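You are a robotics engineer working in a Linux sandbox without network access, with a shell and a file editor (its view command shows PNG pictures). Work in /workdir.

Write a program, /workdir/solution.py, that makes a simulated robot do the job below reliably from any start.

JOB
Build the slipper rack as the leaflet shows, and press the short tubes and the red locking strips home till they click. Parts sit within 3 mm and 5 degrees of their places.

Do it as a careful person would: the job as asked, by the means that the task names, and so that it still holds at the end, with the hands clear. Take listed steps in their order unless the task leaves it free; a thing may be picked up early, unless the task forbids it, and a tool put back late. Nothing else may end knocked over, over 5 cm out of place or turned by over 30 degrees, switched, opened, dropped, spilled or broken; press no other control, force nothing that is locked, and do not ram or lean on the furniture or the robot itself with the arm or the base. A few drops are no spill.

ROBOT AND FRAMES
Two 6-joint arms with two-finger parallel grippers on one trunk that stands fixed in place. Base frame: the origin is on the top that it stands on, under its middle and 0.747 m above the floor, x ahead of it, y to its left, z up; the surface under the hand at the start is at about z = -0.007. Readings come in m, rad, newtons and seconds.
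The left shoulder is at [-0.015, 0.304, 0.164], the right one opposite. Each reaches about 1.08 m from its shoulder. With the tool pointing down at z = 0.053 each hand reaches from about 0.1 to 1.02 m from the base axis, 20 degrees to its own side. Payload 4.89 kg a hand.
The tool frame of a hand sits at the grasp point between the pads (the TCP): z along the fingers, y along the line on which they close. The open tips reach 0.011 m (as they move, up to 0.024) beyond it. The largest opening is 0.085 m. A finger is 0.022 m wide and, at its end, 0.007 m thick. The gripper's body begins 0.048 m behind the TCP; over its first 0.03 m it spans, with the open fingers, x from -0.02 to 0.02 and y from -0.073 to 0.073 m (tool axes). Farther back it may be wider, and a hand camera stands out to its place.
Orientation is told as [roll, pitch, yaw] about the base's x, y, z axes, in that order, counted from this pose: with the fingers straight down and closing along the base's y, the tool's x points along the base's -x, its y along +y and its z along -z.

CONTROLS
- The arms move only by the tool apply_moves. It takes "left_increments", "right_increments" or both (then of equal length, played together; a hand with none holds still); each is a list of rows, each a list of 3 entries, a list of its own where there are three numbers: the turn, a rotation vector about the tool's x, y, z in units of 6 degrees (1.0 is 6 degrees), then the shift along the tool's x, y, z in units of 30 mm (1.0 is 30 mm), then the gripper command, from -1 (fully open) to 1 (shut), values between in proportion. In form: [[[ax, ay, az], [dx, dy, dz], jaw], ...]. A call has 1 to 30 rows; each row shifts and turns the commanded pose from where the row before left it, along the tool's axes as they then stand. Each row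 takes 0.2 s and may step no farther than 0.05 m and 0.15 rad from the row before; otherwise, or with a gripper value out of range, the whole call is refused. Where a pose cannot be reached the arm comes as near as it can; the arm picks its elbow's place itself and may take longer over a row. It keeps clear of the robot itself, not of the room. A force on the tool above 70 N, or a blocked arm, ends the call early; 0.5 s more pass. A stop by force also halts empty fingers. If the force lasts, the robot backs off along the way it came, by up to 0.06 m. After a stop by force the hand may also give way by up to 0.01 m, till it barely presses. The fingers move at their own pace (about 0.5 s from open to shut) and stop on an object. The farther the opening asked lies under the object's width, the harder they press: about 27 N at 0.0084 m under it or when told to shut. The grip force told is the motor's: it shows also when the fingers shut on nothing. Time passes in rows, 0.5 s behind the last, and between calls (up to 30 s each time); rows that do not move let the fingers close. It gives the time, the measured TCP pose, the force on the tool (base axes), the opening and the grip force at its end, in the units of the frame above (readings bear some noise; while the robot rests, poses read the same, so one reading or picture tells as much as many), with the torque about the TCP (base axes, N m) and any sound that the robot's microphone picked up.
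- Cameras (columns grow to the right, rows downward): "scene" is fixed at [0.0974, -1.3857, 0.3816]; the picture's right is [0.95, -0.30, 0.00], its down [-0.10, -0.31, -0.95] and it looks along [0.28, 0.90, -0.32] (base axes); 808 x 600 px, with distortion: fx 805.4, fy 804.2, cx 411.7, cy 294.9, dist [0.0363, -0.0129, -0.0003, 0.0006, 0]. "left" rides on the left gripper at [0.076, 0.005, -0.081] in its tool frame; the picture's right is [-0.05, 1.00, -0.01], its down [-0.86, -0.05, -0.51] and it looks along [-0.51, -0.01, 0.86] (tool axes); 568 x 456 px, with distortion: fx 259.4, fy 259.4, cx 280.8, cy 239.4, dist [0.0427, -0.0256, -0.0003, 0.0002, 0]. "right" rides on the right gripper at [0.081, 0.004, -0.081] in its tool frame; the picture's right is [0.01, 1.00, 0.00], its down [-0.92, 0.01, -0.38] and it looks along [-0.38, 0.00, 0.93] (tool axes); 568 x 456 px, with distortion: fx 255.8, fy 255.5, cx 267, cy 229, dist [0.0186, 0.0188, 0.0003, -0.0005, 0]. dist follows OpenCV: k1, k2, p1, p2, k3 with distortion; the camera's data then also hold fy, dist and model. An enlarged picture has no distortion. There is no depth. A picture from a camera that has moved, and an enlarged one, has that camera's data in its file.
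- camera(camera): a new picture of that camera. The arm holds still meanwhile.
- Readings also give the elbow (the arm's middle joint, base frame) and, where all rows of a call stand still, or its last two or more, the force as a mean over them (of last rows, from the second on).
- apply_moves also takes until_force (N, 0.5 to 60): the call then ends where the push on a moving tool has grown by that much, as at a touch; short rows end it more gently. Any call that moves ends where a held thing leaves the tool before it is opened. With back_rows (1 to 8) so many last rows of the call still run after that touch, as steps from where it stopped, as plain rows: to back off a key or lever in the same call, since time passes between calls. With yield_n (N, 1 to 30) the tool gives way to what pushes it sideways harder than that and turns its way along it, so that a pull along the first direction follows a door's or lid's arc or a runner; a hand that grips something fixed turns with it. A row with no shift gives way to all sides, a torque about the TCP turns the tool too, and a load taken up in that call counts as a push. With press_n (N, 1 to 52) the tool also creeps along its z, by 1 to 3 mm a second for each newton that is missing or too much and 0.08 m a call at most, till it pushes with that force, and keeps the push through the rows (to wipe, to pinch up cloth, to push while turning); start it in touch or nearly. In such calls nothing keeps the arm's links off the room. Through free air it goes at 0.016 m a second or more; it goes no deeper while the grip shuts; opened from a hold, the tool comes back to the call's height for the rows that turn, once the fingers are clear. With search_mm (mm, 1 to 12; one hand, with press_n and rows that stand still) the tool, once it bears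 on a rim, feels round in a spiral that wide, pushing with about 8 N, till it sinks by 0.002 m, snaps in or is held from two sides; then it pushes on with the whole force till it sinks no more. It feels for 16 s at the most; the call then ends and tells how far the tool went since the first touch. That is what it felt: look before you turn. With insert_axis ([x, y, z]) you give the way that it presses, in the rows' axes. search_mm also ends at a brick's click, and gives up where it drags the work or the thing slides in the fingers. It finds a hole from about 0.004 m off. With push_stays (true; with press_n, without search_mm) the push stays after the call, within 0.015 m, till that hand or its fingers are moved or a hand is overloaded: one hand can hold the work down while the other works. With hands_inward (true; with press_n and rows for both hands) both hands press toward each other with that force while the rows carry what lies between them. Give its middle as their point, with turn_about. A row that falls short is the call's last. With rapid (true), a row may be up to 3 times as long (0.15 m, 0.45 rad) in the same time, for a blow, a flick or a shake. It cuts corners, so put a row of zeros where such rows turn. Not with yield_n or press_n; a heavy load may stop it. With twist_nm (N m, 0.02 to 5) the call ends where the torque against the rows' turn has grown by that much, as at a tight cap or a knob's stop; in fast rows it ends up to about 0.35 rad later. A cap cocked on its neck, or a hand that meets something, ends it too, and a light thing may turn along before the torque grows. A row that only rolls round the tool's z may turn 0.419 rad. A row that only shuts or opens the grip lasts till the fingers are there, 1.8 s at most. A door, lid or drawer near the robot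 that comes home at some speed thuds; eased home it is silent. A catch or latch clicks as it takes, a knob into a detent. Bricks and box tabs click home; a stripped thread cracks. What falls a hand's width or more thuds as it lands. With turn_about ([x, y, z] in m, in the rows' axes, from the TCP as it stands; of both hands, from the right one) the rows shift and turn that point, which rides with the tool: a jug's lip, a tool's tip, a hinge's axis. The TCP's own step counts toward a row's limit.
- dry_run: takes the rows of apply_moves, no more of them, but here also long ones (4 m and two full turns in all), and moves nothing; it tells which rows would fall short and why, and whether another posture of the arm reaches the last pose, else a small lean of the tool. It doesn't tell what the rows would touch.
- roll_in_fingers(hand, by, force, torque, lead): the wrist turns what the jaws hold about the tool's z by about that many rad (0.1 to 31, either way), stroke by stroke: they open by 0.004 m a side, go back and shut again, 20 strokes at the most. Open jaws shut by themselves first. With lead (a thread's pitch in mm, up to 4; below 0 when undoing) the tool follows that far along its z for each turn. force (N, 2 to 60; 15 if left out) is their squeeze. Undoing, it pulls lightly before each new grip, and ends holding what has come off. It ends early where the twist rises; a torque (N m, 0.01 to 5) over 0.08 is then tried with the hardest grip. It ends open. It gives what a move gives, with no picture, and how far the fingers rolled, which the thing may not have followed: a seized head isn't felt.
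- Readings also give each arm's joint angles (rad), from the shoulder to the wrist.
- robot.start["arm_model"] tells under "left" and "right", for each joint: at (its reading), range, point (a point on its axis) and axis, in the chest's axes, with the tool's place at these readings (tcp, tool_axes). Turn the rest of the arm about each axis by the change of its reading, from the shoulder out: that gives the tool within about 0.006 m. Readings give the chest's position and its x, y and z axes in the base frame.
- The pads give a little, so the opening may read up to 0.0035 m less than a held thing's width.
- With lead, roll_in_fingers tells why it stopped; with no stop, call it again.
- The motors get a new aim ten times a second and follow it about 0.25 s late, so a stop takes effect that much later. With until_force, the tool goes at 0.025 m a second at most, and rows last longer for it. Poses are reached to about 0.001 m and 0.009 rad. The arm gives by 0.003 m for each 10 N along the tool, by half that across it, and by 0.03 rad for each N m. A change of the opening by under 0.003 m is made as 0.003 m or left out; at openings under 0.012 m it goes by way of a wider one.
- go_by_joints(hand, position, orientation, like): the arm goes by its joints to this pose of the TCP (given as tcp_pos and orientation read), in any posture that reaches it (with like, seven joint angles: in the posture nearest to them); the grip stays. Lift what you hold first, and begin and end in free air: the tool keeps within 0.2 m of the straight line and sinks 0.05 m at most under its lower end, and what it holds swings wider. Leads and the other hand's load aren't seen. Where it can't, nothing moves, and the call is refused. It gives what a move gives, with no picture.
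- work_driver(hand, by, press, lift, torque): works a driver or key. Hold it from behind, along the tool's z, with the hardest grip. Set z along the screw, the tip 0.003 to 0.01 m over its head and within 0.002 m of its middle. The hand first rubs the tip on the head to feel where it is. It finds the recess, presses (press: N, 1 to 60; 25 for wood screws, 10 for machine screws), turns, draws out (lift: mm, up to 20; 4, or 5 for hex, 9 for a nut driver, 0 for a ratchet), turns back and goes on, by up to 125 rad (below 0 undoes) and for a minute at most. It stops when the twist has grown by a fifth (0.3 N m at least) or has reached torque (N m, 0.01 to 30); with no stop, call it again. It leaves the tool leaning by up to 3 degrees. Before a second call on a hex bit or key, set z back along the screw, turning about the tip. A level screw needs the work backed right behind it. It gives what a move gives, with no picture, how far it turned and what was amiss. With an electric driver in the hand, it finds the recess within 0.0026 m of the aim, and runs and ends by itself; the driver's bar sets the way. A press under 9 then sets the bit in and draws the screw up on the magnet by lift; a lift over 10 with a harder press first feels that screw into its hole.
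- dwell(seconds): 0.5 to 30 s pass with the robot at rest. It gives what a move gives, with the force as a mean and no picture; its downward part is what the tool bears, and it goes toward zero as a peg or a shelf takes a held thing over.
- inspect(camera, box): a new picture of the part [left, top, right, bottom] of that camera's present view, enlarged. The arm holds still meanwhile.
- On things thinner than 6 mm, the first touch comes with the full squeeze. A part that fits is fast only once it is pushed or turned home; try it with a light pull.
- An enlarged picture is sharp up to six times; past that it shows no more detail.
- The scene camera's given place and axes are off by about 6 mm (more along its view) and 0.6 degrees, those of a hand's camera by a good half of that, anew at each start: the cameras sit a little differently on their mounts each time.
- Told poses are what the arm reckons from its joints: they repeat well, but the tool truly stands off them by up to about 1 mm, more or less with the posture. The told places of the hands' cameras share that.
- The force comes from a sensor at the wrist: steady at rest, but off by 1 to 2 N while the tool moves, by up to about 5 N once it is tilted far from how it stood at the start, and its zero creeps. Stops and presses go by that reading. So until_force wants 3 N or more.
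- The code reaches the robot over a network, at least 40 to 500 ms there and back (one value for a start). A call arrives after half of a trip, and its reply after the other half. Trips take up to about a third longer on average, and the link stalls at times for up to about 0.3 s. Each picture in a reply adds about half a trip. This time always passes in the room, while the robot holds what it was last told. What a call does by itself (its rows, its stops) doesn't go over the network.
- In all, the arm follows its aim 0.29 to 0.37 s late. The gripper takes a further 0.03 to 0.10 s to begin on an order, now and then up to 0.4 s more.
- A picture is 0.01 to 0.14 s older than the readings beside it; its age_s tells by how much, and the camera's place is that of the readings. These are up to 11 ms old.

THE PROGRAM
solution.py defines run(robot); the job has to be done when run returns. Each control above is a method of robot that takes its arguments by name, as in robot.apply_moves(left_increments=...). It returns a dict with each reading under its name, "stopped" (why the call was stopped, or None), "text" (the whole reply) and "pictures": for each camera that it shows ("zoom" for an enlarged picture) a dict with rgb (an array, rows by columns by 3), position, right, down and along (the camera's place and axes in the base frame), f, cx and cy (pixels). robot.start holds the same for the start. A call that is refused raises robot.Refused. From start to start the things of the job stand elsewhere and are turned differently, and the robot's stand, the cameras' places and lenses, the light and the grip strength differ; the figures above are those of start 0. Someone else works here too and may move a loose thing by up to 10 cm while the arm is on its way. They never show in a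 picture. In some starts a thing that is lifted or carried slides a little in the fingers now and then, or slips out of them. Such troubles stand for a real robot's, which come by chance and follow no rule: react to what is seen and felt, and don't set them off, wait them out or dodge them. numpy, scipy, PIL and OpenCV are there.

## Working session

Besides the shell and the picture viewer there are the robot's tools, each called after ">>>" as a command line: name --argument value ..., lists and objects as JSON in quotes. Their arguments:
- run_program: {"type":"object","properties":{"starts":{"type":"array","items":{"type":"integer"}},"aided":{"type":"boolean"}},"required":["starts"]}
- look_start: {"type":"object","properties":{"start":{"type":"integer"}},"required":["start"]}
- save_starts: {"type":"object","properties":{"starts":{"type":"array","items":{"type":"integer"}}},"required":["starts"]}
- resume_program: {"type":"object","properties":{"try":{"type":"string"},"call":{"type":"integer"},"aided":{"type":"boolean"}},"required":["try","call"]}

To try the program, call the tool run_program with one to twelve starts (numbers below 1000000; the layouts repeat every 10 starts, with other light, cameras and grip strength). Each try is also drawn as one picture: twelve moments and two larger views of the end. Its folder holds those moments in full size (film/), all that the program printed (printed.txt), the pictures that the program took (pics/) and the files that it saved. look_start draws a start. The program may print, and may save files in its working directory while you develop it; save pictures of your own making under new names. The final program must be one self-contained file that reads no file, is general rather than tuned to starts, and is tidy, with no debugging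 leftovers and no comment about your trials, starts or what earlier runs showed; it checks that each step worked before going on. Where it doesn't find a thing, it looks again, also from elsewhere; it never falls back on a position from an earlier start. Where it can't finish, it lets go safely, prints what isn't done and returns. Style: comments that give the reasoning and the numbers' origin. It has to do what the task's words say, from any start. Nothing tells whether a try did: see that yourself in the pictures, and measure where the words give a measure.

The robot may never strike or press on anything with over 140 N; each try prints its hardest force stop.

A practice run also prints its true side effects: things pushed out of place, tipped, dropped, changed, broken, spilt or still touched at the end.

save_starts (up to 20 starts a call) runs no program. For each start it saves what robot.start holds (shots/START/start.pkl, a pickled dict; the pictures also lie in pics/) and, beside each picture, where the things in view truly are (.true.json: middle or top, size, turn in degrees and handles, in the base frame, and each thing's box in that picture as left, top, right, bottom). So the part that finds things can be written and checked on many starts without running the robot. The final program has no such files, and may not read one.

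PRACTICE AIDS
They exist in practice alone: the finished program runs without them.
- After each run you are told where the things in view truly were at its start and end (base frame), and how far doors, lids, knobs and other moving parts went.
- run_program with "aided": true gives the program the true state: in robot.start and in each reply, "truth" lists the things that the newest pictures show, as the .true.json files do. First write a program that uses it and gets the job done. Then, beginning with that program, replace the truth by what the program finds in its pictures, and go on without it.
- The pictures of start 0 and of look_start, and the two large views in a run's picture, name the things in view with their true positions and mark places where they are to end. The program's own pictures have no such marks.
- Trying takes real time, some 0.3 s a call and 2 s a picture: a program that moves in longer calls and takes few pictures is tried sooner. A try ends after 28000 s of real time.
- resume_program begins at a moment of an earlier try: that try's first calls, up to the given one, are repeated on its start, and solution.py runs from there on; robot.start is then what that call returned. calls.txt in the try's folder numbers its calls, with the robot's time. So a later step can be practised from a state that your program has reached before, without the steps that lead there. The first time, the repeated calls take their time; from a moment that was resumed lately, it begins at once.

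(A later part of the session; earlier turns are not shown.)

```bash
cd /workdir; cat dev/p1.py dev/p2.py
```

```text
"""Builds the slipper rack with the right arm and its hand camera.

Steps, in the leaflet's order: four short tubes ("posts") into the base, two side bars onto them
with the notches inward, five long tubes into the notches, two red strips onto the bars' pins.

The rack stands so near the right arm that the arm's shoulder housing sweeps through it. So the
base is first slid outward, and every grasp and path is checked against a model of arm and parts.
Things are found by fitting their edges to pictures. Lengths are in metres, angles in radians, and
poses are 4 x 4 matrices in the base frame.
"""
import itertools

import cv2
import numpy as np
from scipy.spatial.transform import Rotation

# ---------------------------------------------------------------------------------------- frames

X, Y, Z = np.eye(3)


def shift(x=0.0, y=0.0, z=0.0):
    pose = np.eye(4)
    pose[:3, 3] = x, y, z
    return pose


def nudge(step):
    """Pose(s) from six numbers each: a shift and a rotation vector."""
    step = np.asarray(step, float)
    pose = np.zeros(step.shape[:-1] + (4, 4))
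    pose[..., :3, :3] = Rotation.from_rotvec(step[..., 3:].reshape(-1, 3)).as_matrix().reshape(
        step.shape[:-1] + (3, 3))
    pose[..., :3, 3] = step[..., :3]
    pose[..., 3, 3] = 1
    return pose


def turn(axis, angle):
    return nudge([0, 0, 0, *(axis * angle)])


def flat(x, y, z, yaw):
    return nudge([x, y, z, 0, 0, yaw])


def inv(pose):
    return np.linalg.inv(pose)


def apply(pose, points):
    """Points (m x 3) carried by one pose, or by each of a stack of poses."""
    return points @ np.swapaxes(pose[..., :3, :3], -1, -2) + pose[..., None, :3, 3]


def offset(start, end):
    """The six numbers that nudge one pose into another, in the first one's axes."""
    step = inv(start) @ end
    return np.r_[step[:3, 3], Rotation.from_matrix(step[:3, :3]).as_rotvec()]


def raised(pose, height):
    return shift(z=height) @ pose


def yaw_of(pose):
    return np.arctan2(pose[1, 0], pose[0, 0])


def length(vectors):
    return np.linalg.norm(vectors, axis=-1)


def unit(vectors):
    return vectors / (length(vectors)[..., None] + 1e-12)


def spread(half, step):
    """Values from -half to half, zero among them."""
    return np.arange(-round(half / step), round(half / step) + 1) * step


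DOWN = turn(Y, np.pi)           # the tool's axes at orientation [0, 0, 0]
UPRIGHT = turn(Y, -np.pi / 2)   # stands a part's x axis up
HALF_TURN = turn(Z, np.pi)


def tool_pose(reply, side):
    pose = shift(*reply[f"{side}_tcp_pos"])
    pose[:3, :3] = Rotation.from_euler("xyz", reply[f"{side}_orientation"]).as_matrix()
    return pose @ DOWN


def camera_pose(picture):
    pose = shift(*picture["position"])
    pose[:3, :3] = Rotation.from_matrix(np.transpose([picture[axis] for axis in ("right", "down", "along")])).as_matrix()
    return pose


# ----------------------------------------------------------------------------------------- parts
# Sizes of a kit of scale 1, measured in rectified close-ups; the scale of the kit at hand is found
# with the camera. A part's x axis runs along it. Tubes have their origin in the middle, all else
# under the middle. The base's slats run along its y; a bar's notches open toward its -y.

SOCKET_X, SOCKET_Y, SOCKET_TOP, SOCKET_R, BORE_R = 0.095, 0.138, 0.040, 0.013, 0.0082
SLAT_PITCH, SLAT_HALF, SLAT_TOP, RAIL_HALF, RAIL_TOP = 0.036, 0.009, 0.0294, 0.008, 0.0314
POST_HALF, POST_R, POST_SEAT = 0.070, 0.008, 0.014
BAR_HALF, BAR_BODY, BAR_TOP, BAR_SEAT, PIN = 0.013, 0.084, 0.034, 0.136, 0.006
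NOTCH_PITCH, NOTCH_HALF, NOTCH_WALL, NOTCH_DEPTH = 0.034, 0.0066, 0.005, 0.013
TUBE_HALF, TUBE_R, CHAMFER = 0.1422, 0.006, 0.001
STRIP_HALF, STRIP_TOP = 0.108, 0.012
REST_X, REST_Y, REST_TOP, REST_PITCH = 0.090, 0.100, 0.018, 0.042
HOLDER_X, HOLDER_Y, HOLDER_TOP, HOLDER_PITCH, HOLDER_FLOOR = 0.092, 0.019, 0.026, 0.046, 0.005
LEAFLET_HALF, LEAFLET_SLOPE, LEAFLET_LEAN, LEAFLET_DEPTH = 0.210, 0.297, 0.47, 0.19   # A3, whatever the kit's scale

WIDTH = {"post": 2 * POST_R, "tube": 2 * TUBE_R, "bar": 2 * BAR_HALF, "strip": 2 * BAR_HALF,
         "base": 2 * SLAT_HALF}
RODS = {"post": (POST_HALF, POST_R), "tube": (TUBE_HALF, TUBE_R)}
CORNERS = list(itertools.product((1, -1), repeat=2))

# Each kind's bulk as rounded boxes: (middle, half sizes, rounding added all round).
BULK = {
    "base": [((0, 0, RAIL_TOP / 2), (2 * SLAT_PITCH + SLAT_HALF, SOCKET_Y + RAIL_HALF, RAIL_TOP / 2), 0)]
    + [((a * SOCKET_X, b * SOCKET_Y, SOCKET_TOP / 2), (0.007, 0.007, SOCKET_TOP / 2 - 0.006), 0.006)
       for a, b in CORNERS],
    "post": [((0, 0, 0), (POST_HALF - POST_R, 0, 0), POST_R)],
    "tube": [((0, 0, 0), (TUBE_HALF - TUBE_R, 0, 0), TUBE_R)],
    "bar": [((0, 0, BAR_TOP / 2), (STRIP_HALF - 0.006, BAR_HALF - 0.006, BAR_TOP / 2 - 0.006), 0.006)],
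    "strip": [((0, 0, STRIP_TOP / 2), (STRIP_HALF, BAR_HALF, STRIP_TOP / 2), 0)],
    "rest": [((0, 0, 0.002), (REST_X, REST_Y, 0.002), 0)]
    + [((a * (REST_X - 0.01), 0, REST_TOP / 2), (0.01, REST_Y, REST_TOP / 2), 0) for a in (1, -1)],
    "holder": [((0, 0, HOLDER_TOP / 2), (HOLDER_X, HOLDER_Y, HOLDER_TOP / 2), 0)],
}
LEAFLET_FACE = turn(Y, LEAFLET_LEAN)   # from the middle of its foot: x into the sheet, z up along it


class Thing:
    """A thing on the bench, where it was last seen."""

    def __init__(self, kind, pose, scale, on=None):
        self.kind, self.pose, self.scale = kind, pose, scale
        self.on = on   # the thing that it stands in and moves with

    def at(self, pose):
        return Thing(self.kind, pose, self.scale)

    def boxes(self):
        """(pose, half sizes, rounding) of each box of its bulk."""
        if self.kind == "leaflet":   # and the room's wall, which can't be nearer than the back of its stand
            wall = apply(self.pose, np.array([(LEAFLET_DEPTH, y, 0) for y in (LEAFLET_HALF, -LEAFLET_HALF)]))[:, 0].max()
            return [(self.pose @ LEAFLET_FACE @ shift(0.05, 0, LEAFLET_SLOPE / 2),
                     np.array([0.05, LEAFLET_HALF, LEAFLET_SLOPE / 2]), 0.0), (shift(wall + 2), np.full(3, 2.0), 0.0)]
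        k = self.scale
        return [(self.pose @ shift(*np.multiply(middle, k)), np.multiply(half, k), rounding * k)
                for middle, half, rounding in BULK[self.kind]]

    def distance(self, points):
        """How far points lie from its bulk; below zero inside it."""
        least = np.inf
        for pose, half, rounding in self.boxes():
            out = np.abs((points - pose[:3, 3]) @ pose[:3, :3]) - half
            least = np.minimum(least, length(np.maximum(out, 0)) + np.minimum(out.max(-1), 0) - rounding)
        return least

    def ends(self):
        """The two ends of a part's middle line."""
        pose, half, rounding = self.boxes()[0]
        return apply(pose, np.outer((-1, 1), X) * (half[0] + rounding))

    def balls(self):
        """Its bulk as balls (x, y, z, radius) 12 mm apart at most, so that no tube fits between."""
        balls = []
        for pose, half, rounding in self.boxes():
            grid = np.array(list(itertools.product(
                *[np.linspace(-h, h, int(np.ceil(h / 0.006)) + 1) for h in half])))
            grid = grid[(np.abs(grid) > half - 1e-9).sum(1) >= 2]   # the edges are enough
            balls.append(np.c_[apply(pose, grid), np.full(len(grid), rounding)])
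        return np.vstack(balls)


def gaps(middles, radii, things):
    """The gap between each ball and the nearest of the things, 0.1 at most."""
    return np.min([np.full(middles.shape[:-1], 0.1)] + [thing.distance(middles) - radii for thing in things], 0)


def rack_parts(base):
    """The parts in their places on the base, in building order. Those far away and on the right come
    first, as the others would be in the way of the shoulder housing, which swings in from the left."""
    k, top = base.scale, BAR_SEAT + BAR_TOP

    def part(kind, x, y, z, attitude=np.eye(4)):
        return Thing(kind, base.pose @ shift(x * k, y * k, z * k) @ attitude, k, base)

    return ([part("post", a * SOCKET_X, b * SOCKET_Y, POST_SEAT + POST_HALF, UPRIGHT) for a, b in CORNERS]
            + [part("bar", 0, -SOCKET_Y, BAR_SEAT, HALF_TURN), part("bar", 0, SOCKET_Y, BAR_SEAT)]
            + [part("tube", i * NOTCH_PITCH, 0, top - NOTCH_DEPTH + TUBE_R, turn(Z, np.pi / 2))
               for i in range(2, -3, -1)]
            + [part("strip", 0, b * SOCKET_Y, top) for b in (-1, 1)])


# ------------------------------------------------------------------------------------- the arm
# Link lengths from robot.start["arm_model"]; the radii of the housings as seen in the pictures.

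UPPER_ARM, FOREARM, WRIST_LINK, HAND_LENGTH, SIDESTEP = 0.425, 0.392, 0.100, 0.242, 0.134
HOUSING_END, HOUSING_R = 0.158, 0.061
TIP, PALM = 0.024, 0.048   # nearly shut fingers end this far beyond the TCP; the palm lies behind it


def hand_balls(opening):
    """Fingers, linkage, body and camera as balls in the tool's frame."""
    pad = opening / 2
    side = [(x, pad + 0.004, z, 0.004) for x in (-0.007, 0.007) for z in (TIP - 0.004, 0.01, 0, -0.01)]
    side += [(0, pad + 0.007, TIP - 0.012, 0.007), (0, pad + 0.009, -0.004, 0.009)]
    side += [(0, pad + 0.014, -0.026, 0.016), (0, pad / 2 + 0.04, -0.05, 0.02), (0, 0.054, -0.075, 0.02)]
    return np.array(side + [(x, -y, z, r) for x, y, z, r in side]
                    + [(0, 0, -0.078, 0.03), (0, 0, -0.11, 0.042), (0, 0, -0.15, 0.042),
                       (0, 0, -0.19, 0.042), (0.085, 0, -0.092, 0.027)])


class Arm:
    """Kinematics of the right arm, elbow up and wrist down, for stacks of tool poses.

    A pose is told by its "stance": heading of the arm, reach and height of the wrist from the
    shoulder, slope of the wrist link, and the last two joints. Moving evenly from one stance to
    another swings the shoulder housing through no more than the angle between them.
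    """

    def __init__(self, start):
        self.shoulder = np.add(start["chest position"], start["arm_model"]["right"]["point"][0])
        self.camera = inv(tool_pose(start, "right")) @ camera_pose(start["pictures"]["right"])

    @staticmethod
    def _axes(heading):
        ahead = np.outer(np.cos(heading), X) + np.outer(np.sin(heading), Y)
        return ahead, np.cross(Z, ahead)

    def stances(self, poses):
        tool_x, tool_y, tool_z, tcp = np.moveaxis(np.asarray(poses)[:, :3], 2, 0)
        wrist = tcp - HAND_LENGTH * tool_z - self.shoulder
        reach = np.sqrt(np.maximum(length(wrist[:, :2]) ** 2 - SIDESTEP ** 2, 0))
        heading = np.arctan2(wrist[:, 1], wrist[:, 0]) - np.arctan2(SIDESTEP, reach)
        ahead, aside = self._axes(heading)
        link = unit(np.cross(tool_z, aside))
        return np.c_[heading, reach, wrist[:, 2], np.arctan2(link[:, 2], (link * ahead).sum(1)),
                     np.arccos(np.clip((tool_z * aside).sum(1), -1, 1)),
                     np.arctan2((tool_y * link).sum(1), -(tool_x * link).sum(1))]

    def _wrist(self, stances):
        ahead, aside = self._axes(stances[:, 0])
        link = np.cos(stances[:, 3:4]) * ahead + np.sin(stances[:, 3:4]) * Z
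        return self.shoulder + SIDESTEP * aside + stances[:, 1:2] * ahead + stances[:, 2:3] * Z, link

    def poses(self, stances):
        aside = self._axes(stances[:, 0])[1]
        wrist, link = self._wrist(stances)
        tool_z = np.cos(stances[:, 4:5]) * aside + np.sin(stances[:, 4:5]) * np.cross(aside, link)
        tool_x = -np.cos(stances[:, 5:]) * link - np.sin(stances[:, 5:]) * np.cross(tool_z, link)
        poses = np.tile(np.eye(4), (len(stances), 1, 1))
        poses[:, :3] = np.stack([tool_x, np.cross(tool_z, tool_x), tool_z, wrist + HAND_LENGTH * tool_z], 2)
        return poses

    def room(self, poses, opening, things, floor, load=np.zeros((0, 4))):
        """The least gap of arm, hand and load (balls in the tool's frame) to the things, the bench
        and the arm itself over all poses; below zero if a pose is out of reach. Gaps of fingers and
        load count fourfold, as their places are known that much better."""
        poses = np.asarray(poses)
        stances = self.stances(poses)
        heading, reach, height, slope, bend, roll = stances.T
        out, up = reach - WRIST_LINK * np.cos(slope), height - WRIST_LINK * np.sin(slope)
        span = np.hypot(out, up)
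        # Under 0.16 the forearm meets the shoulder; the last joint ends at 3.05 rad.
        if (reach.min() < 0.06 or span.min() < 0.162 or span.max() > 0.79 or np.abs(roll).max() > 2.98
                or np.abs(bend - np.pi / 2).max() > 1.25):
            return -1.0
        lean = np.arctan2(out, up) - np.arccos((UPPER_ARM ** 2 + span ** 2 - FOREARM ** 2) / (2 * UPPER_ARM * span))
        if lean.min() < -1.45:
            return -1.0
        ahead, aside = self._axes(heading)
        wrist, link = self._wrist(stances)
        root = self.shoulder + SIDESTEP * aside
        upper = UPPER_ARM * (np.sin(lean)[:, None] * ahead + np.cos(lean)[:, None] * Z)
        knee = wrist - WRIST_LINK * link
        trunk = [(self.shoulder + 0 * aside, self.shoulder + HOUSING_END * aside, HOUSING_R),
                 (root, root + upper, 0.055),
                 (self.shoulder + 0 * aside, self.shoulder * [1, 1, 0] + 0 * aside, 0.07)]
        starts, ends, radii = map(np.array, zip(
            trunk[1], (wrist, knee, 0.048), (knee, knee - SIDESTEP * aside, 0.048),
            (knee - SIDESTEP * aside, self.shoulder + upper, 0.045)))
        limbs = np.linspace(starts, ends, 7)
        # The housing has to swing here from the left, where it is out of everything's way.
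        housing = self.shoulder + HOUSING_END * self._axes(np.linspace(0, heading.min(), 24))[1]
        least = min(gaps(limbs, radii[:, None], things).min(), gaps(housing, HOUSING_R, things).min(),
                    (limbs[..., 2] - radii[:, None]).min() - floor)
        balls = np.vstack([hand_balls(opening), load])
        middles, radii = apply(poses, balls[:, :3]), balls[:, 3]
        bulky = radii >= 0.02
        free = np.minimum(gaps(middles, radii, things), middles[..., 2] - radii - floor + 0.003 * ~bulky)
        least = min(least, (free * np.where(bulky, 1, 4)).min())
        for a, b, radius in trunk:
            rel, axis = middles - a[:, None], (b - a)[:, None]
            along = np.clip((rel * axis).sum(2) / (axis * axis).sum(2), 0, 1)
            # The controller keeps the hand 12 mm from the arm, as dry_run shows.
            least = min(least, (length(rel - along[..., None] * axis) - radius - radii - 0.012 * bulky).min())
        return least

# ---------------------------------------------------------------------------------------- vision
# An outline is a list of edge points with their directions, running so that the thing lies on
# the left as the camera sees it.

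def stroke(start, end, count):
    start, end = np.array(start, float), np.array(end, float)
    along = (np.arange(count)[:, None] + 0.8) / (count + 0.6)   # keeps off the corners
    return np.c_[start + along * (end - start), np.tile(unit(end - start), (count, 1))]
< truncated lines 314-484 >
... pose = self.pose if pose is None else pose
        local = (points - pose[:3, 3]) @ pose[:3, :3]
        ideal = np.clip(local[..., :2] / np.maximum(local[..., 2:], 1e-4), -3, 3)
        r2 = np.minimum((ideal ** 2).sum(-1, keepdims=True), 2.6)   # the lens model ends at the corners
        k1, k2, p1, p2 = self.lens[:4]
        bent = ideal * (1 + k1 * r2 + k2 * r2 ** 2 + 2 * (ideal @ [p2, p1])[..., None]) + r2 * [p2, p1]
        return self.centre + self.focal * bent

    def edge_pixels(self, points, directions):
        """Pixels of edge points, and the unit normals there that point into the thing."""
        pixels = self.project(points)
        run = unit(self.project(points + 2e-4 * directions) - pixels)
        return pixels, np.stack([run[..., 1], -run[..., 0]], -1)

    def slopes(self, channel, blur):
        if (channel, blur) not in self._slopes:
            slope = squashed_slopes(self.channels[channel], self.light, self.open)
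            self._slopes[channel, blur] = cv2.GaussianBlur(slope, (0, 0), blur) * np.hypot(1, blur / 1.6) if blur else slope
        return self._slopes[channel, blur]


def squashed_slopes(images, light, free):
    """A channel's gradient, its size squashed to under 1 so that faint edges count too."""
    images = [cv2.GaussianBlur(image, (0, 0), 0.8) for image in images]
    slopes = [np.dstack([cv2.Sobel(image, -1, 1, 0), cv2.Sobel(image, -1, 0, 1)]) / 8 for image in images]
    slope = slopes[0] if len(slopes) == 1 else sum(map(doubled, slopes))
    return slope * (free / (length(slope) + 0.04 * light + 1e-6))[..., None]   # half way at 4 % a pixel


def doubled(slopes):
    """Slopes at twice their angle, so that an edge counts the same whichever side is the lighter."""
    x, y = np.moveaxis(slopes, -1, 0)
    return np.stack([x * x - y * y, 2 * x * y], -1) / (length(slopes)[..., None] + 1e-6)


def scores(views, thing, poses, blur):
    """How well the thing's edges agree with the views at each of many poses, about 0 to 1."""
    total, count = 0.0, 0.0
    for view in views:
        points, directions, used = outline(thing, apply(inv(poses), view.eye[None])[:, 0])
        keep = used.any(0)
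        pixels, normals = view.edge_pixels(apply(poses, points[:, keep]),
                                           directions[:, keep] @ np.swapaxes(poses[:, :3, :3], 1, 2))
        slope = sample(view.slopes(channel_of(thing), blur), pixels)
        across = (slope * (doubled(normals) if channel_of(thing) == "steel" else normals)).sum(-1)
        total = total + (across * used[:, keep]).sum(1)
        count = count + (np.maximum(sample(view.open, pixels), 0.3) * used[:, keep]).sum(1)
    return total / count


def best_of(views, thing, poses, blur):
    """The one of many poses in which the thing agrees best with the views."""
    batches = np.array_split(poses, len(poses) // 3000 + 1)
    return poses[np.concatenate([scores(views, thing, batch, blur) for batch in batches]).argmax()]


def propped(views, part):
    """A fallen part may lie on other things with either end. Gives the pose that suits all views,
    of those that look the same in the first."""
    ends = apply(part.pose, apply(inv(part.pose), part.ends()) * X)
    sight = views[0].eye - ends
    rises = np.array(list(itertools.product(np.arange(0, 0.07, 0.003), repeat=2)))
    ends = ends + rises[..., None] * sight / sight[:, 2:]
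    along = unit(ends[:, 1] - ends[:, 0])
    across = unit(np.cross(Z, along))
    poses = np.tile(np.eye(4), (len(ends), 1, 1))
    poses[:, :3] = np.stack([along, across, np.cross(along, across), ends.mean(1)], 2)
    return best_of(views, part, poses, 1.0)


def scan(views, thing, window, yaws, count=1):
    """The best places for a thing that is shifted within the window (x from, to, y from, to) and
    turned about the vertical: (score, pose), best first. Its outline is slid over the views,
    redrawn as from straight above at the outline's height."""
    cell = 0.002
    level = shift(*-thing.pose[:2, 3]) @ thing.pose
    points, directions, used = outline(thing, apply(inv(level), np.array([[0.0, 0.0, 5.0]])))
    points, directions = apply(level, points[used]), directions[used] @ level[:3, :3].T
    height = np.median(points[:, 2])
    points, directions = (a[np.abs(points[:, 2] - height) < 0.016] for a in (points, directions))
    border = int(length(points[:, :2]).max() / cell) + 2
    xs, ys = (np.arange(a - border * cell, b + (border + 0.5) * cell, cell) for a, b in (window[:2], window[2:]))
    ground = np.stack(np.meshgrid(xs, ys, [height]), -1)[:, :, 0]
    field, seen = 0.0, 0.0
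    for view in views:
        pixels = view.project(ground)
        free = cv2.erode(sample(view.open, pixels), np.ones((3, 3)))
        field = field + squashed_slopes([sample(image, pixels) for image in view.channels[channel_of(thing)]],
                                        sample(view.light, pixels) * 1.5, free)
        seen = seen + free
    field = (field / np.maximum(seen, 1)[..., None]).astype(np.float32)
    best, best_yaw = -np.inf, 0.0
    for yaw in yaws:
        spin = turn(Z, yaw)[:3, :3]
        cells = np.round((points @ spin.T)[:, :2] / cell).astype(int) + border
        normals = unit(np.cross(Z, directions @ spin.T)[:, :2])
        template = np.zeros((2 * border + 1, 2 * border + 1, 2), np.float32)
        np.add.at(template, (cells[:, 1], cells[:, 0]), normals)
        marks = cv2.matchTemplate(field, template, cv2.TM_CCORR) / len(points)
        best, best_yaw = np.maximum(marks, best), np.where(marks > best, yaw, best_yaw)
    found = []
    for _ in range(count):
        row, column = np.unravel_index(best.argmax(), best.shape)
        yaw = best_yaw[row, column]
        found.append((best[row, column], flat(xs[column + border], ys[row + border], 0, yaw) @ level))
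        reach = np.array([np.cos(yaw), np.sin(yaw)]) * border   # the same thing, slid along itself
        cv2.line(best, *(tuple(int(v) for v in (column, row) + a * reach) for a in (1, -1)), -1.0, 11)
    return found


def find_edges(view, thing, others, reach):
    """Looks for the thing's edges within reach (m) of where they should be. Gives the outline's
    points in sight, the edge pixel for each, its normal, and how plain the edge is (0 to 1)."""
    points, directions, used = outline(thing, apply(inv(thing.pose), view.eye[None]))
    points, directions = points[used], directions[used]
    world = apply(thing.pose, points)
    pixels, normals = view.edge_pixels(world, directions @ thing.pose[:3, :3].T)
    shown = (sample(view.open, pixels[None])[0] > 0.99) & ~blocked(
        view.eye, world, [box for other in others if other is not thing for box in other.boxes()])
    world, pixels, normals = world[shown], pixels[shown], normals[shown]
    if not len(world):
        return world, pixels, normals, np.zeros(0)
    width = np.maximum(reach * view.focal[0] / ((world - view.eye) @ view.pose[:3, 2]), 1.5)[:, None]
    steps = spread(width.max() + 1.5, 0.5)
    line = pixels[:, None] + steps[:, None] * normals[:, None]
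    sideways = normals[:, None, ::-1] * [1, -1]
    profile = np.dstack([sum(sample(image, line + a * sideways) for a in (-1.5, 0, 1.5)) / 3
                         for image in view.channels[channel_of(thing)]])
    slope = np.gradient(profile, 0.5, axis=1) / sample(view.light, pixels[:, None])[..., None]
    slope = length(slope) if channel_of(thing) == "steel" else np.maximum(slope[..., 0], 0)
    before, here, after = slope[:, :-2], slope[:, 1:-1], slope[:, 2:]
    plain = here / (here + 0.025) * (here >= before) * (here > after) * (np.abs(steps[1:-1]) <= width)
    pick = np.arange(len(world)), (plain * np.exp(-0.5 * (steps[1:-1] / width) ** 2)).argmax(1)
    fine = 0.25 * (after[pick] - before[pick]) / np.maximum(2 * here[pick] - before[pick] - after[pick], 1e-9)
    return world, pixels + (steps[1:-1][pick[1]] + np.clip(fine, -0.25, 0.25))[:, None] * normals, normals, plain[pick]


def place_by_ends(view, rod, freedom):
    """Moves a rod, as little as its freedom suggests, so that its ends lie where they show: at the
    first edge that is met on the way out along it. Edges behind it can't mislead this."""
    half, radius = np.multiply(RODS[rod.kind], rod.scale)
    eye = apply(inv(rod.pose), view.eye[None])[0]
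    toward, angles = unit(eye * [0, 1, 1]), np.linspace(-0.8, 0.8, 9)[:, None]
    ring = radius * (np.cos(angles) * toward + np.sin(angles) * np.cross(toward, X))
    effects, misses = [], []
    for sign in (1, -1):
        rim = sign * (half - CHAMFER) * X + ring
        ray = unit(rim[4] - eye)
        across = unit(sign * (X - ray[0] * ray))
        steps = spread(0.018, 0.0001)   # across the line of sight
        pixels = view.project(apply(rod.pose, rim + (steps / across[0])[:, None, None] * X))
        run = unit(pixels[-1] - pixels[0])
        change = np.median(length(sample(view.rgb, pixels + run) - sample(view.rgb, pixels - run))
                           * sample(view.open, pixels) / (sample(view.light, pixels) + 1), 1)
        # Along the steel the colour changes by 5 % in two pixels at most, at an end by 10 to 60 %.
        edges = np.flatnonzero((change[:-1] > np.quantile(change, 0.2) + 0.07) & (np.diff(change) < 0))
        if len(edges):
            effects.append(np.r_[across, np.cross(rim[4], across)] * freedom)
            misses.append(steps[edges[0]])
    if misses:
        rod.pose = rod.pose @ nudge(np.linalg.pinv(effects) @ misses * freedom)


def fit(views, thing, freedom, others=(), reaches=(0.003, 0.002, 0.001, 0.001), riders=(), seen_at=None):
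    """Moves the thing so that its outline lies on the edges in the views. Freedom tells how far
    each of its six coordinates is in doubt. Riders are things fixed to it, whose edges count as its
    own. With seen_at, the pose in which each view by itself shows the thing, the kit's scale and the
    camera's mount are fitted too, so that the views come to agree.
    Gives, for each view, the share of the outline in sight that lies on an edge."""
    mount, calibrate = views[0].mount, seen_at is not None
    pose, scale, error = thing.pose, thing.scale, mount.error
    doubt = np.r_[freedom, [0.05, 0.005, 0.005, 0.01, 0.01, 0.01, 0.01] if calibrate else []] + 1e-7

    def misses(values, matches):
        thing.pose = pose @ nudge(values[:6])
        if calibrate:
            thing.scale, mount.error = scale * (1 + values[6]), error @ nudge(values[7:])
        return np.concatenate([((view.project(apply(thing.pose, points * thing.scale)) - pixels) * normals).sum(1)
                               for view, (points, pixels, normals, _) in zip(views, matches)])

    values = np.zeros(len(doubt))
    # An edge is good to half a pixel, or from near by to 0.25 mm, as the corners are rounded.
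    fuzz = 0.0008 if channel_of(thing) == "grey" else 0.00025
    for reach in reaches:
        matches, noise = [], []
        for view, start in zip(views, seen_at or [thing.pose] * len(views)):
            whole = [thing.at(start)] + [rider.at(start @ inv(pose) @ rider.pose) for rider in riders]
            points, *rest = map(np.concatenate, zip(*[find_edges(view, piece, whole[1:] + list(others), reach)
                                                      for piece in whole]))
            matches.append((apply(inv(start), points) / thing.scale, *rest))
            noise = np.r_[noise, np.hypot(0.5, fuzz * view.focal[0] / length(points - view.eye))]
        seen_at = None
        plain = np.concatenate([match[3] for match in matches])
        slopes = np.transpose([misses(values + step, matches) - misses(values - step, matches)
                               for step in np.eye(len(values)) * 1e-5]) / 2e-5
        for _ in range(4):
            miss = misses(values, matches)
            weights = plain ** 2 / (noise ** 2 + (miss * 0.001 / reach) ** 2 * 2)
            weights /= 1 + (miss / noise * 0.0004 / reach) ** 2
            values = values - np.linalg.solve(slopes.T * weights @ slopes + np.diag(doubt ** -2),
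                                              slopes.T @ (weights * miss) + values / doubt ** 2)
        miss = misses(values, matches)
    hits = np.split((np.abs(miss) < 2 * noise) & (plain > 0.35), np.cumsum([len(match[0]) for match in matches])[:-1])
    return np.array([hit.sum() / max(len(hit), 20) for hit in hits])


class Clutter(Thing):
    """The bottles and kitchen rolls that stand about, as a map. A spot is free of them if, in some
    view, the bench or something low shows through the air above it."""

    CELL, TOP = 0.01, 0.218   # they are 0.23 high at most; the arm's model has 0.012 to spare

    def __init__(self, views, kit, leaflet, shoulder):
        super().__init__("clutter", shift(0.03, -1.2, leaflet.pose[2, 3]), 1)
        spots = apply(self.pose, np.moveaxis(np.mgrid[:66, :145, :1], 0, -1)[:, :, 0] * self.CELL)
        from_kit = gaps(spots + 0.004 * Z, 0, kit)
        # A tint, the logarithms of red over green and of green over blue, is the same in shadow.
        tints = [-np.diff(np.log(cv2.GaussianBlur(view.rgb, (0, 0), 1.5) + 4)) for view in views]
        around = [view.project(spots[None, (from_kit > 0.02) & (from_kit < 0.07)]) for view in views]
        seen = np.vstack([sample(tint, pixels)[sample(view.open, pixels) > 0.99]
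                          for view, tint, pixels in zip(views, tints, around)])
        bench = np.median(seen[seen[:, 0] < np.median(seen[:, 0])], 0)
        shown, free = 0, False
        for view, tint in zip(views, tints):
            # White paper is redder than the bench by 0.08 to 0.18, flat cardboard by 0.27 to 0.45.
            low = (length(tint - bench + (0.045, 0)) < 0.1) | (length(tint - bench - (0.39, 0.19)) < 0.2)
            low = cv2.erode(low * view.open, np.ones((5, 5)))
            for height in np.arange(0.01, 0.14, 0.03):
                pixels = view.project(spots + height * Z)
                shown, free = shown + sample(view.open, pixels), free | (sample(low, pixels) > 0.5)
        behind, beside, _ = np.moveaxis(apply(inv(leaflet.pose), spots), 2, 0)
        known = ((from_kit < 0.03) | (behind > -0.03) & (np.abs(beside) < LEAFLET_HALF + 0.03)
                 | (length((spots - shoulder - (0.03, 0.07, 0))[..., :2]) < 0.21))   # the arm's foot and housing
        tall = cv2.morphologyEx(np.uint8((shown > 3) & ~free & ~known), cv2.MORPH_OPEN, np.ones((3, 3)), borderValue=0)
        self.map = np.minimum(cv2.distanceTransform(1 - tall, cv2.DIST_L2, 5) * self.CELL, 1)

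    def boxes(self):
        return []

    def distance(self, points):
        local = points - self.pose[:3, 3]
        cells = np.clip(np.round(local[..., :2] / self.CELL), 0, np.subtract(self.map.shape, 1)).astype(int)
        aside = np.hypot(self.map[cells[..., 0], cells[..., 1]], length(local[..., :2] - cells * self.CELL))
        return np.hypot(aside, np.maximum(local[..., 2] - self.TOP, 0))
```

```bash
cd /workdir; sed -n 8,182p dev/p2.py
```

```text
    along = (np.arange(count)[:, None] + 0.8) / (count + 0.6)   # keeps off the corners
    return np.c_[start + along * (end - start), np.tile(unit(end - start), (count, 1))]


def arc(middle, radius, first, last, count):
    angles = first + (np.arange(count) + 0.5) / count * (last - first)
    out = np.c_[np.cos(angles), np.sin(angles), 0 * angles]
    return np.c_[middle + radius * out, np.sign(last - first) * np.cross(Z, out)]


def and_turned(*pieces):
    """The pieces and their copies half a turn round."""
    edges = np.vstack(pieces)
    return np.vstack([edges, edges * [-1, -1, 1, -1, -1, 1]])


def top_outlines():
    """The upper faces of the things that are found by them."""
    inner, outer = SOCKET_Y - RAIL_HALF, SOCKET_Y + RAIL_HALF
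    base = [stroke((0.078, outer, RAIL_TOP), (-0.078, outer, RAIL_TOP), 24)]
    for i in range(-2, 3):
        x = i * SLAT_PITCH + SLAT_HALF
        base.append(stroke((x, -inner, SLAT_TOP), (x, inner, SLAT_TOP), 14))
        if i < 2:
            base.append(stroke((x, inner, RAIL_TOP), (x + SLAT_PITCH - 2 * SLAT_HALF, inner, RAIL_TOP), 4))
    for x in (SOCKET_X, -SOCKET_X):
        base.append(arc((x, SOCKET_Y, SOCKET_TOP - 0.001), BORE_R, np.pi, -np.pi, 14))
        base.append(arc((x, SOCKET_Y, SOCKET_TOP - 0.0005), SOCKET_R, -np.pi, np.pi, 14))
    h, z = BAR_HALF, BAR_TOP
    bar = [stroke((BAR_BODY, h, z), (-BAR_BODY, h, z), 24), and_turned(arc((SOCKET_X, 0, z), h, -2.1, 2.1, 12))]
    stops = [-BAR_BODY] + [i * NOTCH_PITCH + a * NOTCH_HALF for i in range(-2, 3) for a in (-1, 1)] + [BAR_BODY]
    bar += [stroke((a, -h, z), (b, -h, z), 3) for a, b in zip(stops[::2], stops[1::2])]
    for a, b in zip(stops[1::2], stops[2::2]):
        path = [(a, -h, z), (a, NOTCH_WALL, z), (b, NOTCH_WALL, z), (b, -h, z)]
        bar += [stroke(p, q, 3) for p, q in zip(path, path[1:])]
    rest = [stroke((REST_X, (i + 0.17) * REST_PITCH, REST_TOP), (REST_X, (i + 0.83) * REST_PITCH, REST_TOP), 5)
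            for i in range(-2, 2)] + [stroke((0.065, REST_Y, 0.003), (-0.065, REST_Y, 0.003), 16)]
    rise = LEAFLET_FACE[:3, 2] * 0.12
    leaflet = [stroke(LEAFLET_HALF * Y, -LEAFLET_HALF * Y, 60),
               stroke(-LEAFLET_HALF * Y, rise - LEAFLET_HALF * Y, 10),
               stroke(rise + LEAFLET_HALF * Y, LEAFLET_HALF * Y, 10)]
    return {"base": and_turned(*base), "bar": np.vstack(bar), "rest": and_turned(*rest),
            "leaflet": np.vstack(leaflet)}


TOP_OUTLINES = top_outlines()


def channel_of(thing):
    """The channel of a view in which the thing's edges show best."""
    if thing.kind in RODS:   # lying down there, it mirrors the ceiling only
        return "grey" if abs(thing.pose[2, 0]) < 0.7 and thing.pose[2, 3] < 0.1 else "steel"
    return "white" if thing.kind in ("base", "bar") else "red"


def rod_outline(half, radius, eyes):
    """A rod along x, from each eye: its two flanks and the rims of its ends as far as they show."""
    toward = unit(eyes * [0, 1, 1])[:, None]
    side = np.cross(toward, X)
    front, back = np.linspace(-0.9, 0.9, 7)[:, None], np.linspace(1.2, 2 * np.pi - 1.2, 13)[:, None]
    pieces = []
    for sign in (1, -1):
        pieces.append((np.linspace(-0.95, 0.95, 30)[:, None] * half * X - sign * radius * side, sign * X, True))
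        beyond = sign * eyes[:, :1] - half
        hidden = -beyond > length(eyes[:, None, 1:])   # the chamfer faces away from the eye
        face_shows = beyond > 0.3 * length(eyes[:, None, 1:])
        for x, r, angles, way, shows in ((half - CHAMFER, radius, front, sign, hidden),
                                         (half, radius - CHAMFER, front, sign, ~hidden),
                                         (half, radius - CHAMFER, back, -sign, face_shows)):
            pieces.append((sign * x * X + r * (np.cos(angles) * toward + np.sin(angles) * side),
                           way * (np.cos(angles) * side - np.sin(angles) * toward), shows))
    pieces = [(points, run + 0 * points, np.broadcast_to(shows, points.shape[:2])) for points, run, shows in pieces]
    return [np.concatenate(column, 1) for column in zip(*pieces)]


def box_outline(middle, half, eyes):
    """Silhouette of a box: the edges between a face that the eye sees and one that it doesn't."""
    points, directions, used = [], [], []
    for axis, (a, b) in itertools.product(range(3), CORNERS):
        run, first, second = np.roll(np.eye(3), -axis, 0) * [[1], [a], [b]]
        centre = middle + (first + second) * half
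        edge = stroke(centre - run * half, centre + run * half, (20, 9, 2)[axis])[:, :3]
        sees_first, sees_second = (eyes - centre) @ first > 0, (eyes - centre) @ second > 0
        points.append(np.broadcast_to(edge, (len(eyes),) + edge.shape))
        directions.append(np.where(sees_first, 1, -1)[:, None, None] * np.cross(first, second) + 0 * edge)
        used.append(np.repeat((sees_first != sees_second)[:, None], len(edge), 1))
    return np.concatenate(points, 1), np.concatenate(directions, 1), np.concatenate(used, 1)


def outline(thing, eyes):
    """Edge points, their directions and which of them count, for each eye; all in the thing's frame."""
    k = thing.scale
    if thing.kind in RODS:   # the outermost millimetre of a lying one mirrors the bench
        half, radius = np.multiply(RODS[thing.kind], k)
        return rod_outline(half, radius - 0.0009 * (channel_of(thing) == "grey"), eyes)
    if thing.kind not in TOP_OUTLINES:
        middle, half, _ = BULK[thing.kind][0]
        return box_outline(np.multiply(middle, k), np.multiply(half, k), eyes)
    edges = np.tile(TOP_OUTLINES[thing.kind], (len(eyes), 1, 1))
    if thing.kind == "rest":   # its sides are as brown as its top: where one shows, its foot is the edge
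        edges[..., 2] *= ((eyes[:, None] - edges[..., :3]) * np.cross(Z, edges[..., 3:])).sum(2) > 0
    return edges[..., :3] * (1 if thing.kind == "leaflet" else k), edges[..., 3:], np.ones(edges.shape[:2], bool)


def blocked(eye, points, boxes):
    """Which points lie behind one of the boxes, seen from the eye."""
    hidden = np.zeros(len(points), bool)
    for pose, half, rounding in boxes:
        origin, rays = (eye - pose[:3, 3]) @ pose[:3, :3], (points - eye) @ pose[:3, :3] + 1e-12
        low, high = (-half - rounding - origin) / rays, (half + rounding - origin) / rays
        enter, leave = np.minimum(low, high).max(1), np.maximum(low, high).min(1)
        hidden |= (enter < leave) & (leave > 0) & (enter < 0.99)
    return hidden


def sample(image, pixels):
    """Bilinear values of an image at pixels (n x m x 2)."""
    pixels = pixels.astype(np.float32)
    return np.concatenate([cv2.remap(image, part[..., 0], part[..., 1], cv2.INTER_LINEAR)
                           for part in np.array_split(pixels, len(pixels) // 30000 + 1)])


class Mount:
    """What has been learnt about the hand camera."""

    def __init__(self):
        self.error = np.eye(4)   # how it truly sits, as a step from its told pose
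        self.cast = 0.0          # the tint that it gives to white and grey things


class View:
    """A picture from the hand camera."""

    def __init__(self, picture, tool, opening, mount):
        self.tool, self.mount, self.told = tool, mount, camera_pose(picture)
        self.focal = np.array([picture["f"], picture.get("fy", picture["f"])])
        self.centre = np.array([picture["cx"], picture["cy"]]) - 0.5   # told from the pixels' corner
        self.lens = np.array(picture.get("dist", np.zeros(5)), float)
        self.rgb = cv2.GaussianBlur(np.asarray(picture["rgb"], np.float32), (0, 0), 0.7)
        red, green, _ = np.moveaxis(self.rgb, 2, 0)
        # Edges are weighed against the light around them, so that shadows don't matter.
        self.light = cv2.GaussianBlur((red + green) / 2, (0, 0), 3) + 15
        self.tint = np.log((red + 1) / (green + 1))   # 0.13 to 0.23 under the cast on the bench, as far over it on wood
        # White stands out from the green bench best in red light; red and wood do so by their hue.
        # Steel mirrors its surroundings, and may differ from them either way in either.
        self.channels = {"white": [red.copy()], "red": [red - green], "steel": [red.copy(), red - green],
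                         "grey": [0.3 * self.light * np.exp(-((self.tint - mount.cast) / 0.09) ** 2)]}
        self.open = self._past_hand(opening)
        self._slopes = {}

    @property
    def pose(self):
        return self.told @ self.mount.error

    @property
    def eye(self):
        return self.pose[:3, 3]

    def _past_hand(self, opening):
        """1 for the pixels that the fingers leave free, else 0."""
        rows, columns = self.light.shape
        grid = np.dstack(np.meshgrid(np.arange(1.5, columns, 4), np.arange(1.5, rows, 4)))
        rays = np.dstack([(grid - self.centre) / self.focal, np.ones(grid.shape[:2])])
        boxes = [(self.tool @ shift(0, side * (opening / 2 + y), z), np.array(half), 0.0) for side in (1, -1)
                 for y, z, half in ((0.005, 0.002, (0.013, 0.006, 0.024)), (0.02, -0.03, (0.016, 0.018, 0.018)),
                                    (0.033, -0.055, (0.021, 0.032, 0.02)))]
        boxes.append((self.tool @ shift(z=-PALM - 0.02), np.array([0.021, 0.073, 0.02]), 0.0))
        free = ~blocked(self.eye, apply(self.pose, rays.reshape(-1, 3)), boxes).reshape(grid.shape[:2])
        free[[0, -1]] = free[:, [0, -1]] = False
        return cv2.resize(free.astype(np.float32), (columns, rows), interpolation=cv2.INTER_NEAREST)

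    def project(self, points, pose=None):
        pose = self.pose if pose is None else pose
        local = (points - pose[:3, 3]) @ pose[:3, :3]
        ideal = np.clip(local[..., :2] / np.maximum(local[..., 2:], 1e-4), -3, 3)
```

```bash
cd /workdir; cat dev/p3.py dev/p3b.py
```

```text
# ---------------------------------------------------------------------------------------- motion

TOUCH = 8    # N; well over the sensor's 2 N of error in motion, well under what makes the grip slip
PRESS = 63   # N; clicks take up to about 49 N, and the arm stops by itself at 70 N


class Trouble(Exception):
    """A step didn't work; the text says how."""


class Missing(Exception):
    """A thing can't be found from anywhere, so it is no use to try again."""


def line(start, end, step=0.01):
    """Poses from start to end in a straight line, turning evenly; a radian counts as 0.3 m."""
    way = offset(start, end)
    count = int(max(length(way[:3]), 0.3 * length(way[3:])) / step) + 1
    return list(start @ nudge(np.linspace(0, 1, count + 1)[:, None] * way))


class Hand:
    """Sends one hand along poses. Rows count from the commanded pose, so that is kept here."""

    def __init__(self, robot, side):
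        self.robot, self.side, self.reply = robot, side, robot.start
        self.aim, self.opening = self.pose, self.read("grip_width")
        self.clicked = False   # whether the part that is being built in has been heard to click home
        self.holds = False     # whether a part should be between the fingers

    def read(self, name):
        return np.array(self.reply[f"{self.side}_{name}"])

    @property
    def pose(self):
        return tool_pose(self.reply, self.side)

    def _rows(self, poses):
        jaw = float(np.clip(1 - self.opening / 0.0425, -1, 1))
        ways = [offset(a, b) for a, b in zip([self.aim] + list(poses), poses)]
        return {f"{self.side}_increments":
                [[(np.degrees(way[3:]) / 6).tolist(), (way[:3] / 0.03).tolist(), jaw] for way in ways]}

    def send(self, poses, **options):
        """One row for each pose. Gives whether all of them were run."""
        for first in range(0, len(poses), 30):
            part = poses[first:first + 30]
            self.reply = self.robot.apply_moves(**self._rows(part), **options)
            self.clicked |= any(text.startswith("heard") and ("snap" in text or "click" in text)
                                for text in self.reply["text"].splitlines())
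            error = offset(part[-1], self.pose)
            # Even the hardest press bends the arm by less than this.
            arrived = not self.reply["stopped"] and length(error[:3]) < 0.03 and length(error[3:]) < 0.06
            self.aim = part[-1] if arrived else self.pose   # a stop moves the commanded pose to the tool
            if self.holds and self.read("grip_width") < 0.004:   # the thinnest part reads 0.008 at least
                self.holds = False
                raise Trouble("a part slipped out of the fingers")
            if not arrived:
                return False
        return True

    def reaches(self, path):
        """Whether the controller would follow the path without meeting the robot itself."""
        poses = [path[i] for i in np.linspace(0, len(path) - 1, min(len(path), 30)).round().astype(int)]
        return f"{self.side} hand would fall short" not in self.robot.dry_run(**self._rows(poses))

    def follow(self, path, pace=0.04, rest=2):
        """Runs along a path at pace (m a row), starting and ending softly, then rests some rows."""
        ways = np.array([offset(a, b) for a, b in zip(path, path[1:])])
        marks = np.r_[0, np.cumsum(np.maximum(length(ways[:, :3]), 0.32 * length(ways[:, 3:])) + 1e-9)]
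        count = int(marks[-1] / pace) + 4
        speeds = np.minimum(np.minimum(np.arange(count) + 1, count - np.arange(count)), 4)
        places = np.interp(np.cumsum(speeds) / speeds.sum() * marks[-1], marks, np.arange(len(path)))
        legs = np.minimum(places.astype(int), len(ways) - 1)
        poses = [path[leg] @ nudge((place - leg) * ways[leg]) for leg, place in zip(legs, places)]
        if not self.send(poses + [path[-1]] * rest):
            raise Trouble(f"the arm was stopped on its way ({self.reply['stopped']})")
        if rest:   # the tool rests at random around the commanded pose, so this keeps the aim from drifting
            self.aim = self.aim @ nudge(0.4 * offset(self.aim, self.pose))

    def go(self, pose, pace=0.03, rest=2):
        self.follow(line(self.aim, pose), pace, rest)

    def feel(self, poses, force, step=0.005):
        """Goes straight from pose to pose until the push has grown by the force. Gives whether it has."""
        path = [pose for a, b in zip([self.aim] + poses, poses) for pose in line(a, b, step)[1:]]
        return not self.send(path, until_force=float(force))

    def press(self):
        """Pushes straight down, harder and harder, till something clicks or the hand sinks away, as when
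        the grip slips. Then it takes the push off."""
        top = self.pose[2, 3]
        for _ in range(9):
            force = self.read("wrist_force")
            if self.clicked or force[2] > PRESS - 3 or self.pose[2, 3] < top - 0.005:
                break
            # The arm gives by 0.3 mm a newton along the tool, and by half that across it.
            self.send(line(self.aim, shift(*0.00015 * force[:2], -0.0003 * min(PRESS - force[2], 15)) @ self.aim, 0.002)[1:])
        self.go(raised(self.aim, self.pose[2, 3] - self.aim[2, 3]))

    def open_to(self, opening):
        self.opening = opening
        self.send([self.aim])
        return float(self.read("grip_width"))



# -------------------------------------------------------------------------------------- planning

COMFORT = 0.02        # more room than this is of no further use
LEAFLET_PUSH = 0.043  # things may end 5 cm from their places
ENGAGEMENT = {"post": SOCKET_TOP - POST_SEAT, "bar": POST_SEAT + 2 * POST_HALF - BAR_SEAT,
              "tube": NOTCH_DEPTH, "strip": PIN}   # how far each part goes into its place


def choose_site(base, leaflet, leeway, things, shoulder):
    """Where to build, and how far the leaflet has to give way for it.

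    The shoulder housing should pass the near posts and, if it can be had, the nearest long tube;
    the hand needs room beside the rack over each loose part; and little should be moved."""
    k, (x, y, z) = base.scale, base.pose[:3, 3]
    moves = np.array(list(itertools.product(np.arange(-0.02, 0.15, 0.0025), spread(0.12, 0.005), [0], [0], [0],
                                            spread(0.32, 0.04))))
    poses = nudge(moves + [x, y, z, 0, 0, yaw_of(base.pose)])
    corners = np.array([(a * SOCKET_X, b * SOCKET_Y, 0) for a, b in CORNERS]) * k
    swing = np.linspace(0, np.pi / 2, 24)   # of the housing, from straight ahead to the left
    housing = apply(inv(poses), shoulder + HOUSING_END * np.c_[np.cos(swing), np.sin(swing), 0 * swing])[..., :2]
    past_posts = length(np.abs(housing) - corners[0, :2]).min(1) - BAR_HALF * k - HOUSING_R
    past_tubes = -housing[..., 0].max(1) - (2 * NOTCH_PITCH + TUBE_R) * k - HOUSING_R
    parts = apply(inv(poses), np.array([thing.pose[:3, 3] for thing in things if thing.kind in ENGAGEMENT]))
    beside = length(np.maximum(np.abs(parts[..., :2]) - corners[0, :2], 0)).min(1)
    worth = (8 * np.minimum(past_posts, 0.012) + 2 * np.minimum(past_posts, COMFORT)
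             + 8 * np.minimum(past_tubes, 0.003) + 2 * np.minimum(past_tubes, 0.014)
             + 3 * np.minimum(beside, 0.05) + np.minimum(beside, 0.07)
             - 0.1 * length(moves[:, :2]) - 0.02 * np.abs(moves[:, 5]))
    rim = base.at(np.eye(4)).balls()
    rim = rim[rim[:, 2] < 0.007] + [0, 0, 0.004, 0]
    options = [(value - 0.3 * push, push, pose) for push in (0, leeway / 2, leeway)
               for free in [gaps(apply(poses, corners + 0.008 * Z), SOCKET_R * k,
                                 things + [leaflet.at(leaflet.pose @ shift(push))]).min(1) > 0.005]
               for value, pose in zip(worth[free], poses[free])]
    for _, push, pose in sorted(options, key=lambda option: -option[0]):
        way = np.array(line(base.pose, pose, 0.02)[1:])
        if gaps(apply(way, rim[:, :3]), rim[:, 3], things + [leaflet.at(leaflet.pose @ shift(push))]).min() > 0.003:
            return pose, push
    return base.pose, 0


def alike(kind):
    """The turns that leave a part as it was."""
    if kind == "post":
        return [flip @ turn(X, angle) for flip in (np.eye(4), HALF_TURN) for angle in np.arange(16) * np.pi / 8]
    if kind == "tube":
        return [flip @ turn(X, angle) for flip in (np.eye(4), HALF_TURN) for angle in spread(0.3, 0.15)]
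    return [np.eye(4), HALF_TURN] if kind == "strip" else [np.eye(4)]


def holds(part, floor, camera):
    """The ways to hold a part as it lies: (cost, the tool's pose in the part's frame)."""
    k, height = part.scale, part.pose[2, 3] - floor

    def over(along, tips, tilt):
        """From above, with the lowest corner of the finger tips at a height in the part's frame."""
        return shift(along, 0, tips + TIP * np.cos(tilt) + 0.011 * abs(np.sin(tilt))) @ DOWN @ turn(Y, tilt)

    tilts = spread(0.45, 0.15)
    if part.kind == "post" and abs(part.pose[2, 0]) > 0.7:
        # Both ends stay in the camera's view. In an upright hold it can be pressed home at once.
        return [(cost + 0.2 * bool(tilt), shift(POST_HALF * k - depth) @ UPRIGHT @ turn(Y, tilt))
                for cost, depth in ((0, 0.026), (0.4, 0.005)) for tilt in tilts]
    if part.kind == "post":   # lying: half of the quarter turn is made at each end of the way
        return [(0, over(POST_HALF * k - 0.008, 0.0015 - height, -tilt)) for tilt in (0.65, 0.8, 0.95)]
    if part.kind == "base":   # by a slat; at an outer one the fingers can't wedge between its neighbours
        return [(0.5 * (abs(slat) < 2), shift(slat * SLAT_PITCH * k) @ turn(Z, way) @ over(0, SLAT_TOP * k - 0.007, 0))
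                for slat in range(-2, 3) for way in (np.pi / 2, -np.pi / 2)]
    if part.kind == "bar":
        return [(6 * abs(along), flip @ over(along, 0.008, tilt))
                for flip in (np.eye(4), HALF_TURN) for along in (-0.051 * k, -0.017 * k, 0.017 * k) for tilt in tilts]
    if part.kind == "tube":   # beside a rail of the rest
        half, tips, places = TUBE_HALF, max(0.0015 - height, -0.008), ((0, 0.016 - (REST_X - 0.02) * k),
                                                                      (0.25, -0.017 - REST_X * k))
    else:
        half, tips, places = STRIP_HALF, 0.0015, ((0, 0.078 - STRIP_HALF * k), (0.4, 0.04 - STRIP_HALF * k))
    ways = [(cost, over(along, tips, tilt)) for tilt in tilts for cost, along in places]
    # Tubes and strips show how they sit in the fingers only by an end, so that has to be in view.
    ends = [(inv(hold @ camera) @ shift(-half * k, 0, 0.01))[:3, 3] for _, hold in ways]
    return [way for way, end in zip(ways, ends) if -end[1] / end[2] < 0.77]


def approach_width(part):
    """The opening to come at a part with. Between slats and between tubes there is little to spare."""
    return WIDTH[part.kind] * part.scale + {"base": 0.005, "tube": 0.007}.get(part.kind, 0.01)


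def grasps(arm, part, goal, things, floor):
    """The ways to take a part to a goal pose, easiest first: (cost, hold, start, end). The last two
    are the part's pose and the goal, turned so that the hold fits them."""

    def cost(pose, hold, load):
        tool = pose @ hold
        tilt = np.arccos(np.clip(-tool[2, 2], -1, 1))
        if tilt > 1.0:
            return np.inf
        column = [raised(tool, height) for height in (0, 0.02, 0.045, 0.07, 0.1, 0.13, 0.16, 0.2, 0.25)]
        room = arm.room(column, approach_width(part), things, floor)
        if room > 0 and part.kind != "base":   # which is only slid
            room = min(room, arm.room(column[2:], approach_width(part), things, floor, load))
        return tilt + 2 * (1 - min(room / COMFORT, 1)) ** 3 if room > 0 else np.inf

    ways = []
    for hold_cost, hold in holds(part, floor, arm.camera):
        load = part.at(inv(hold)).balls()
        ends = [sorted(((cost(pose @ same, hold, load), pose @ same) for same in alike(part.kind)),
                       key=lambda end: end[0])[:3] for pose in (part.pose, goal)]
        ways += [(hold_cost + first + second, hold, start, end)
                 for (first, start), (second, end) in itertools.product(*ends) if first + second < np.inf]
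    return sorted(ways, key=lambda way: way[0])
```

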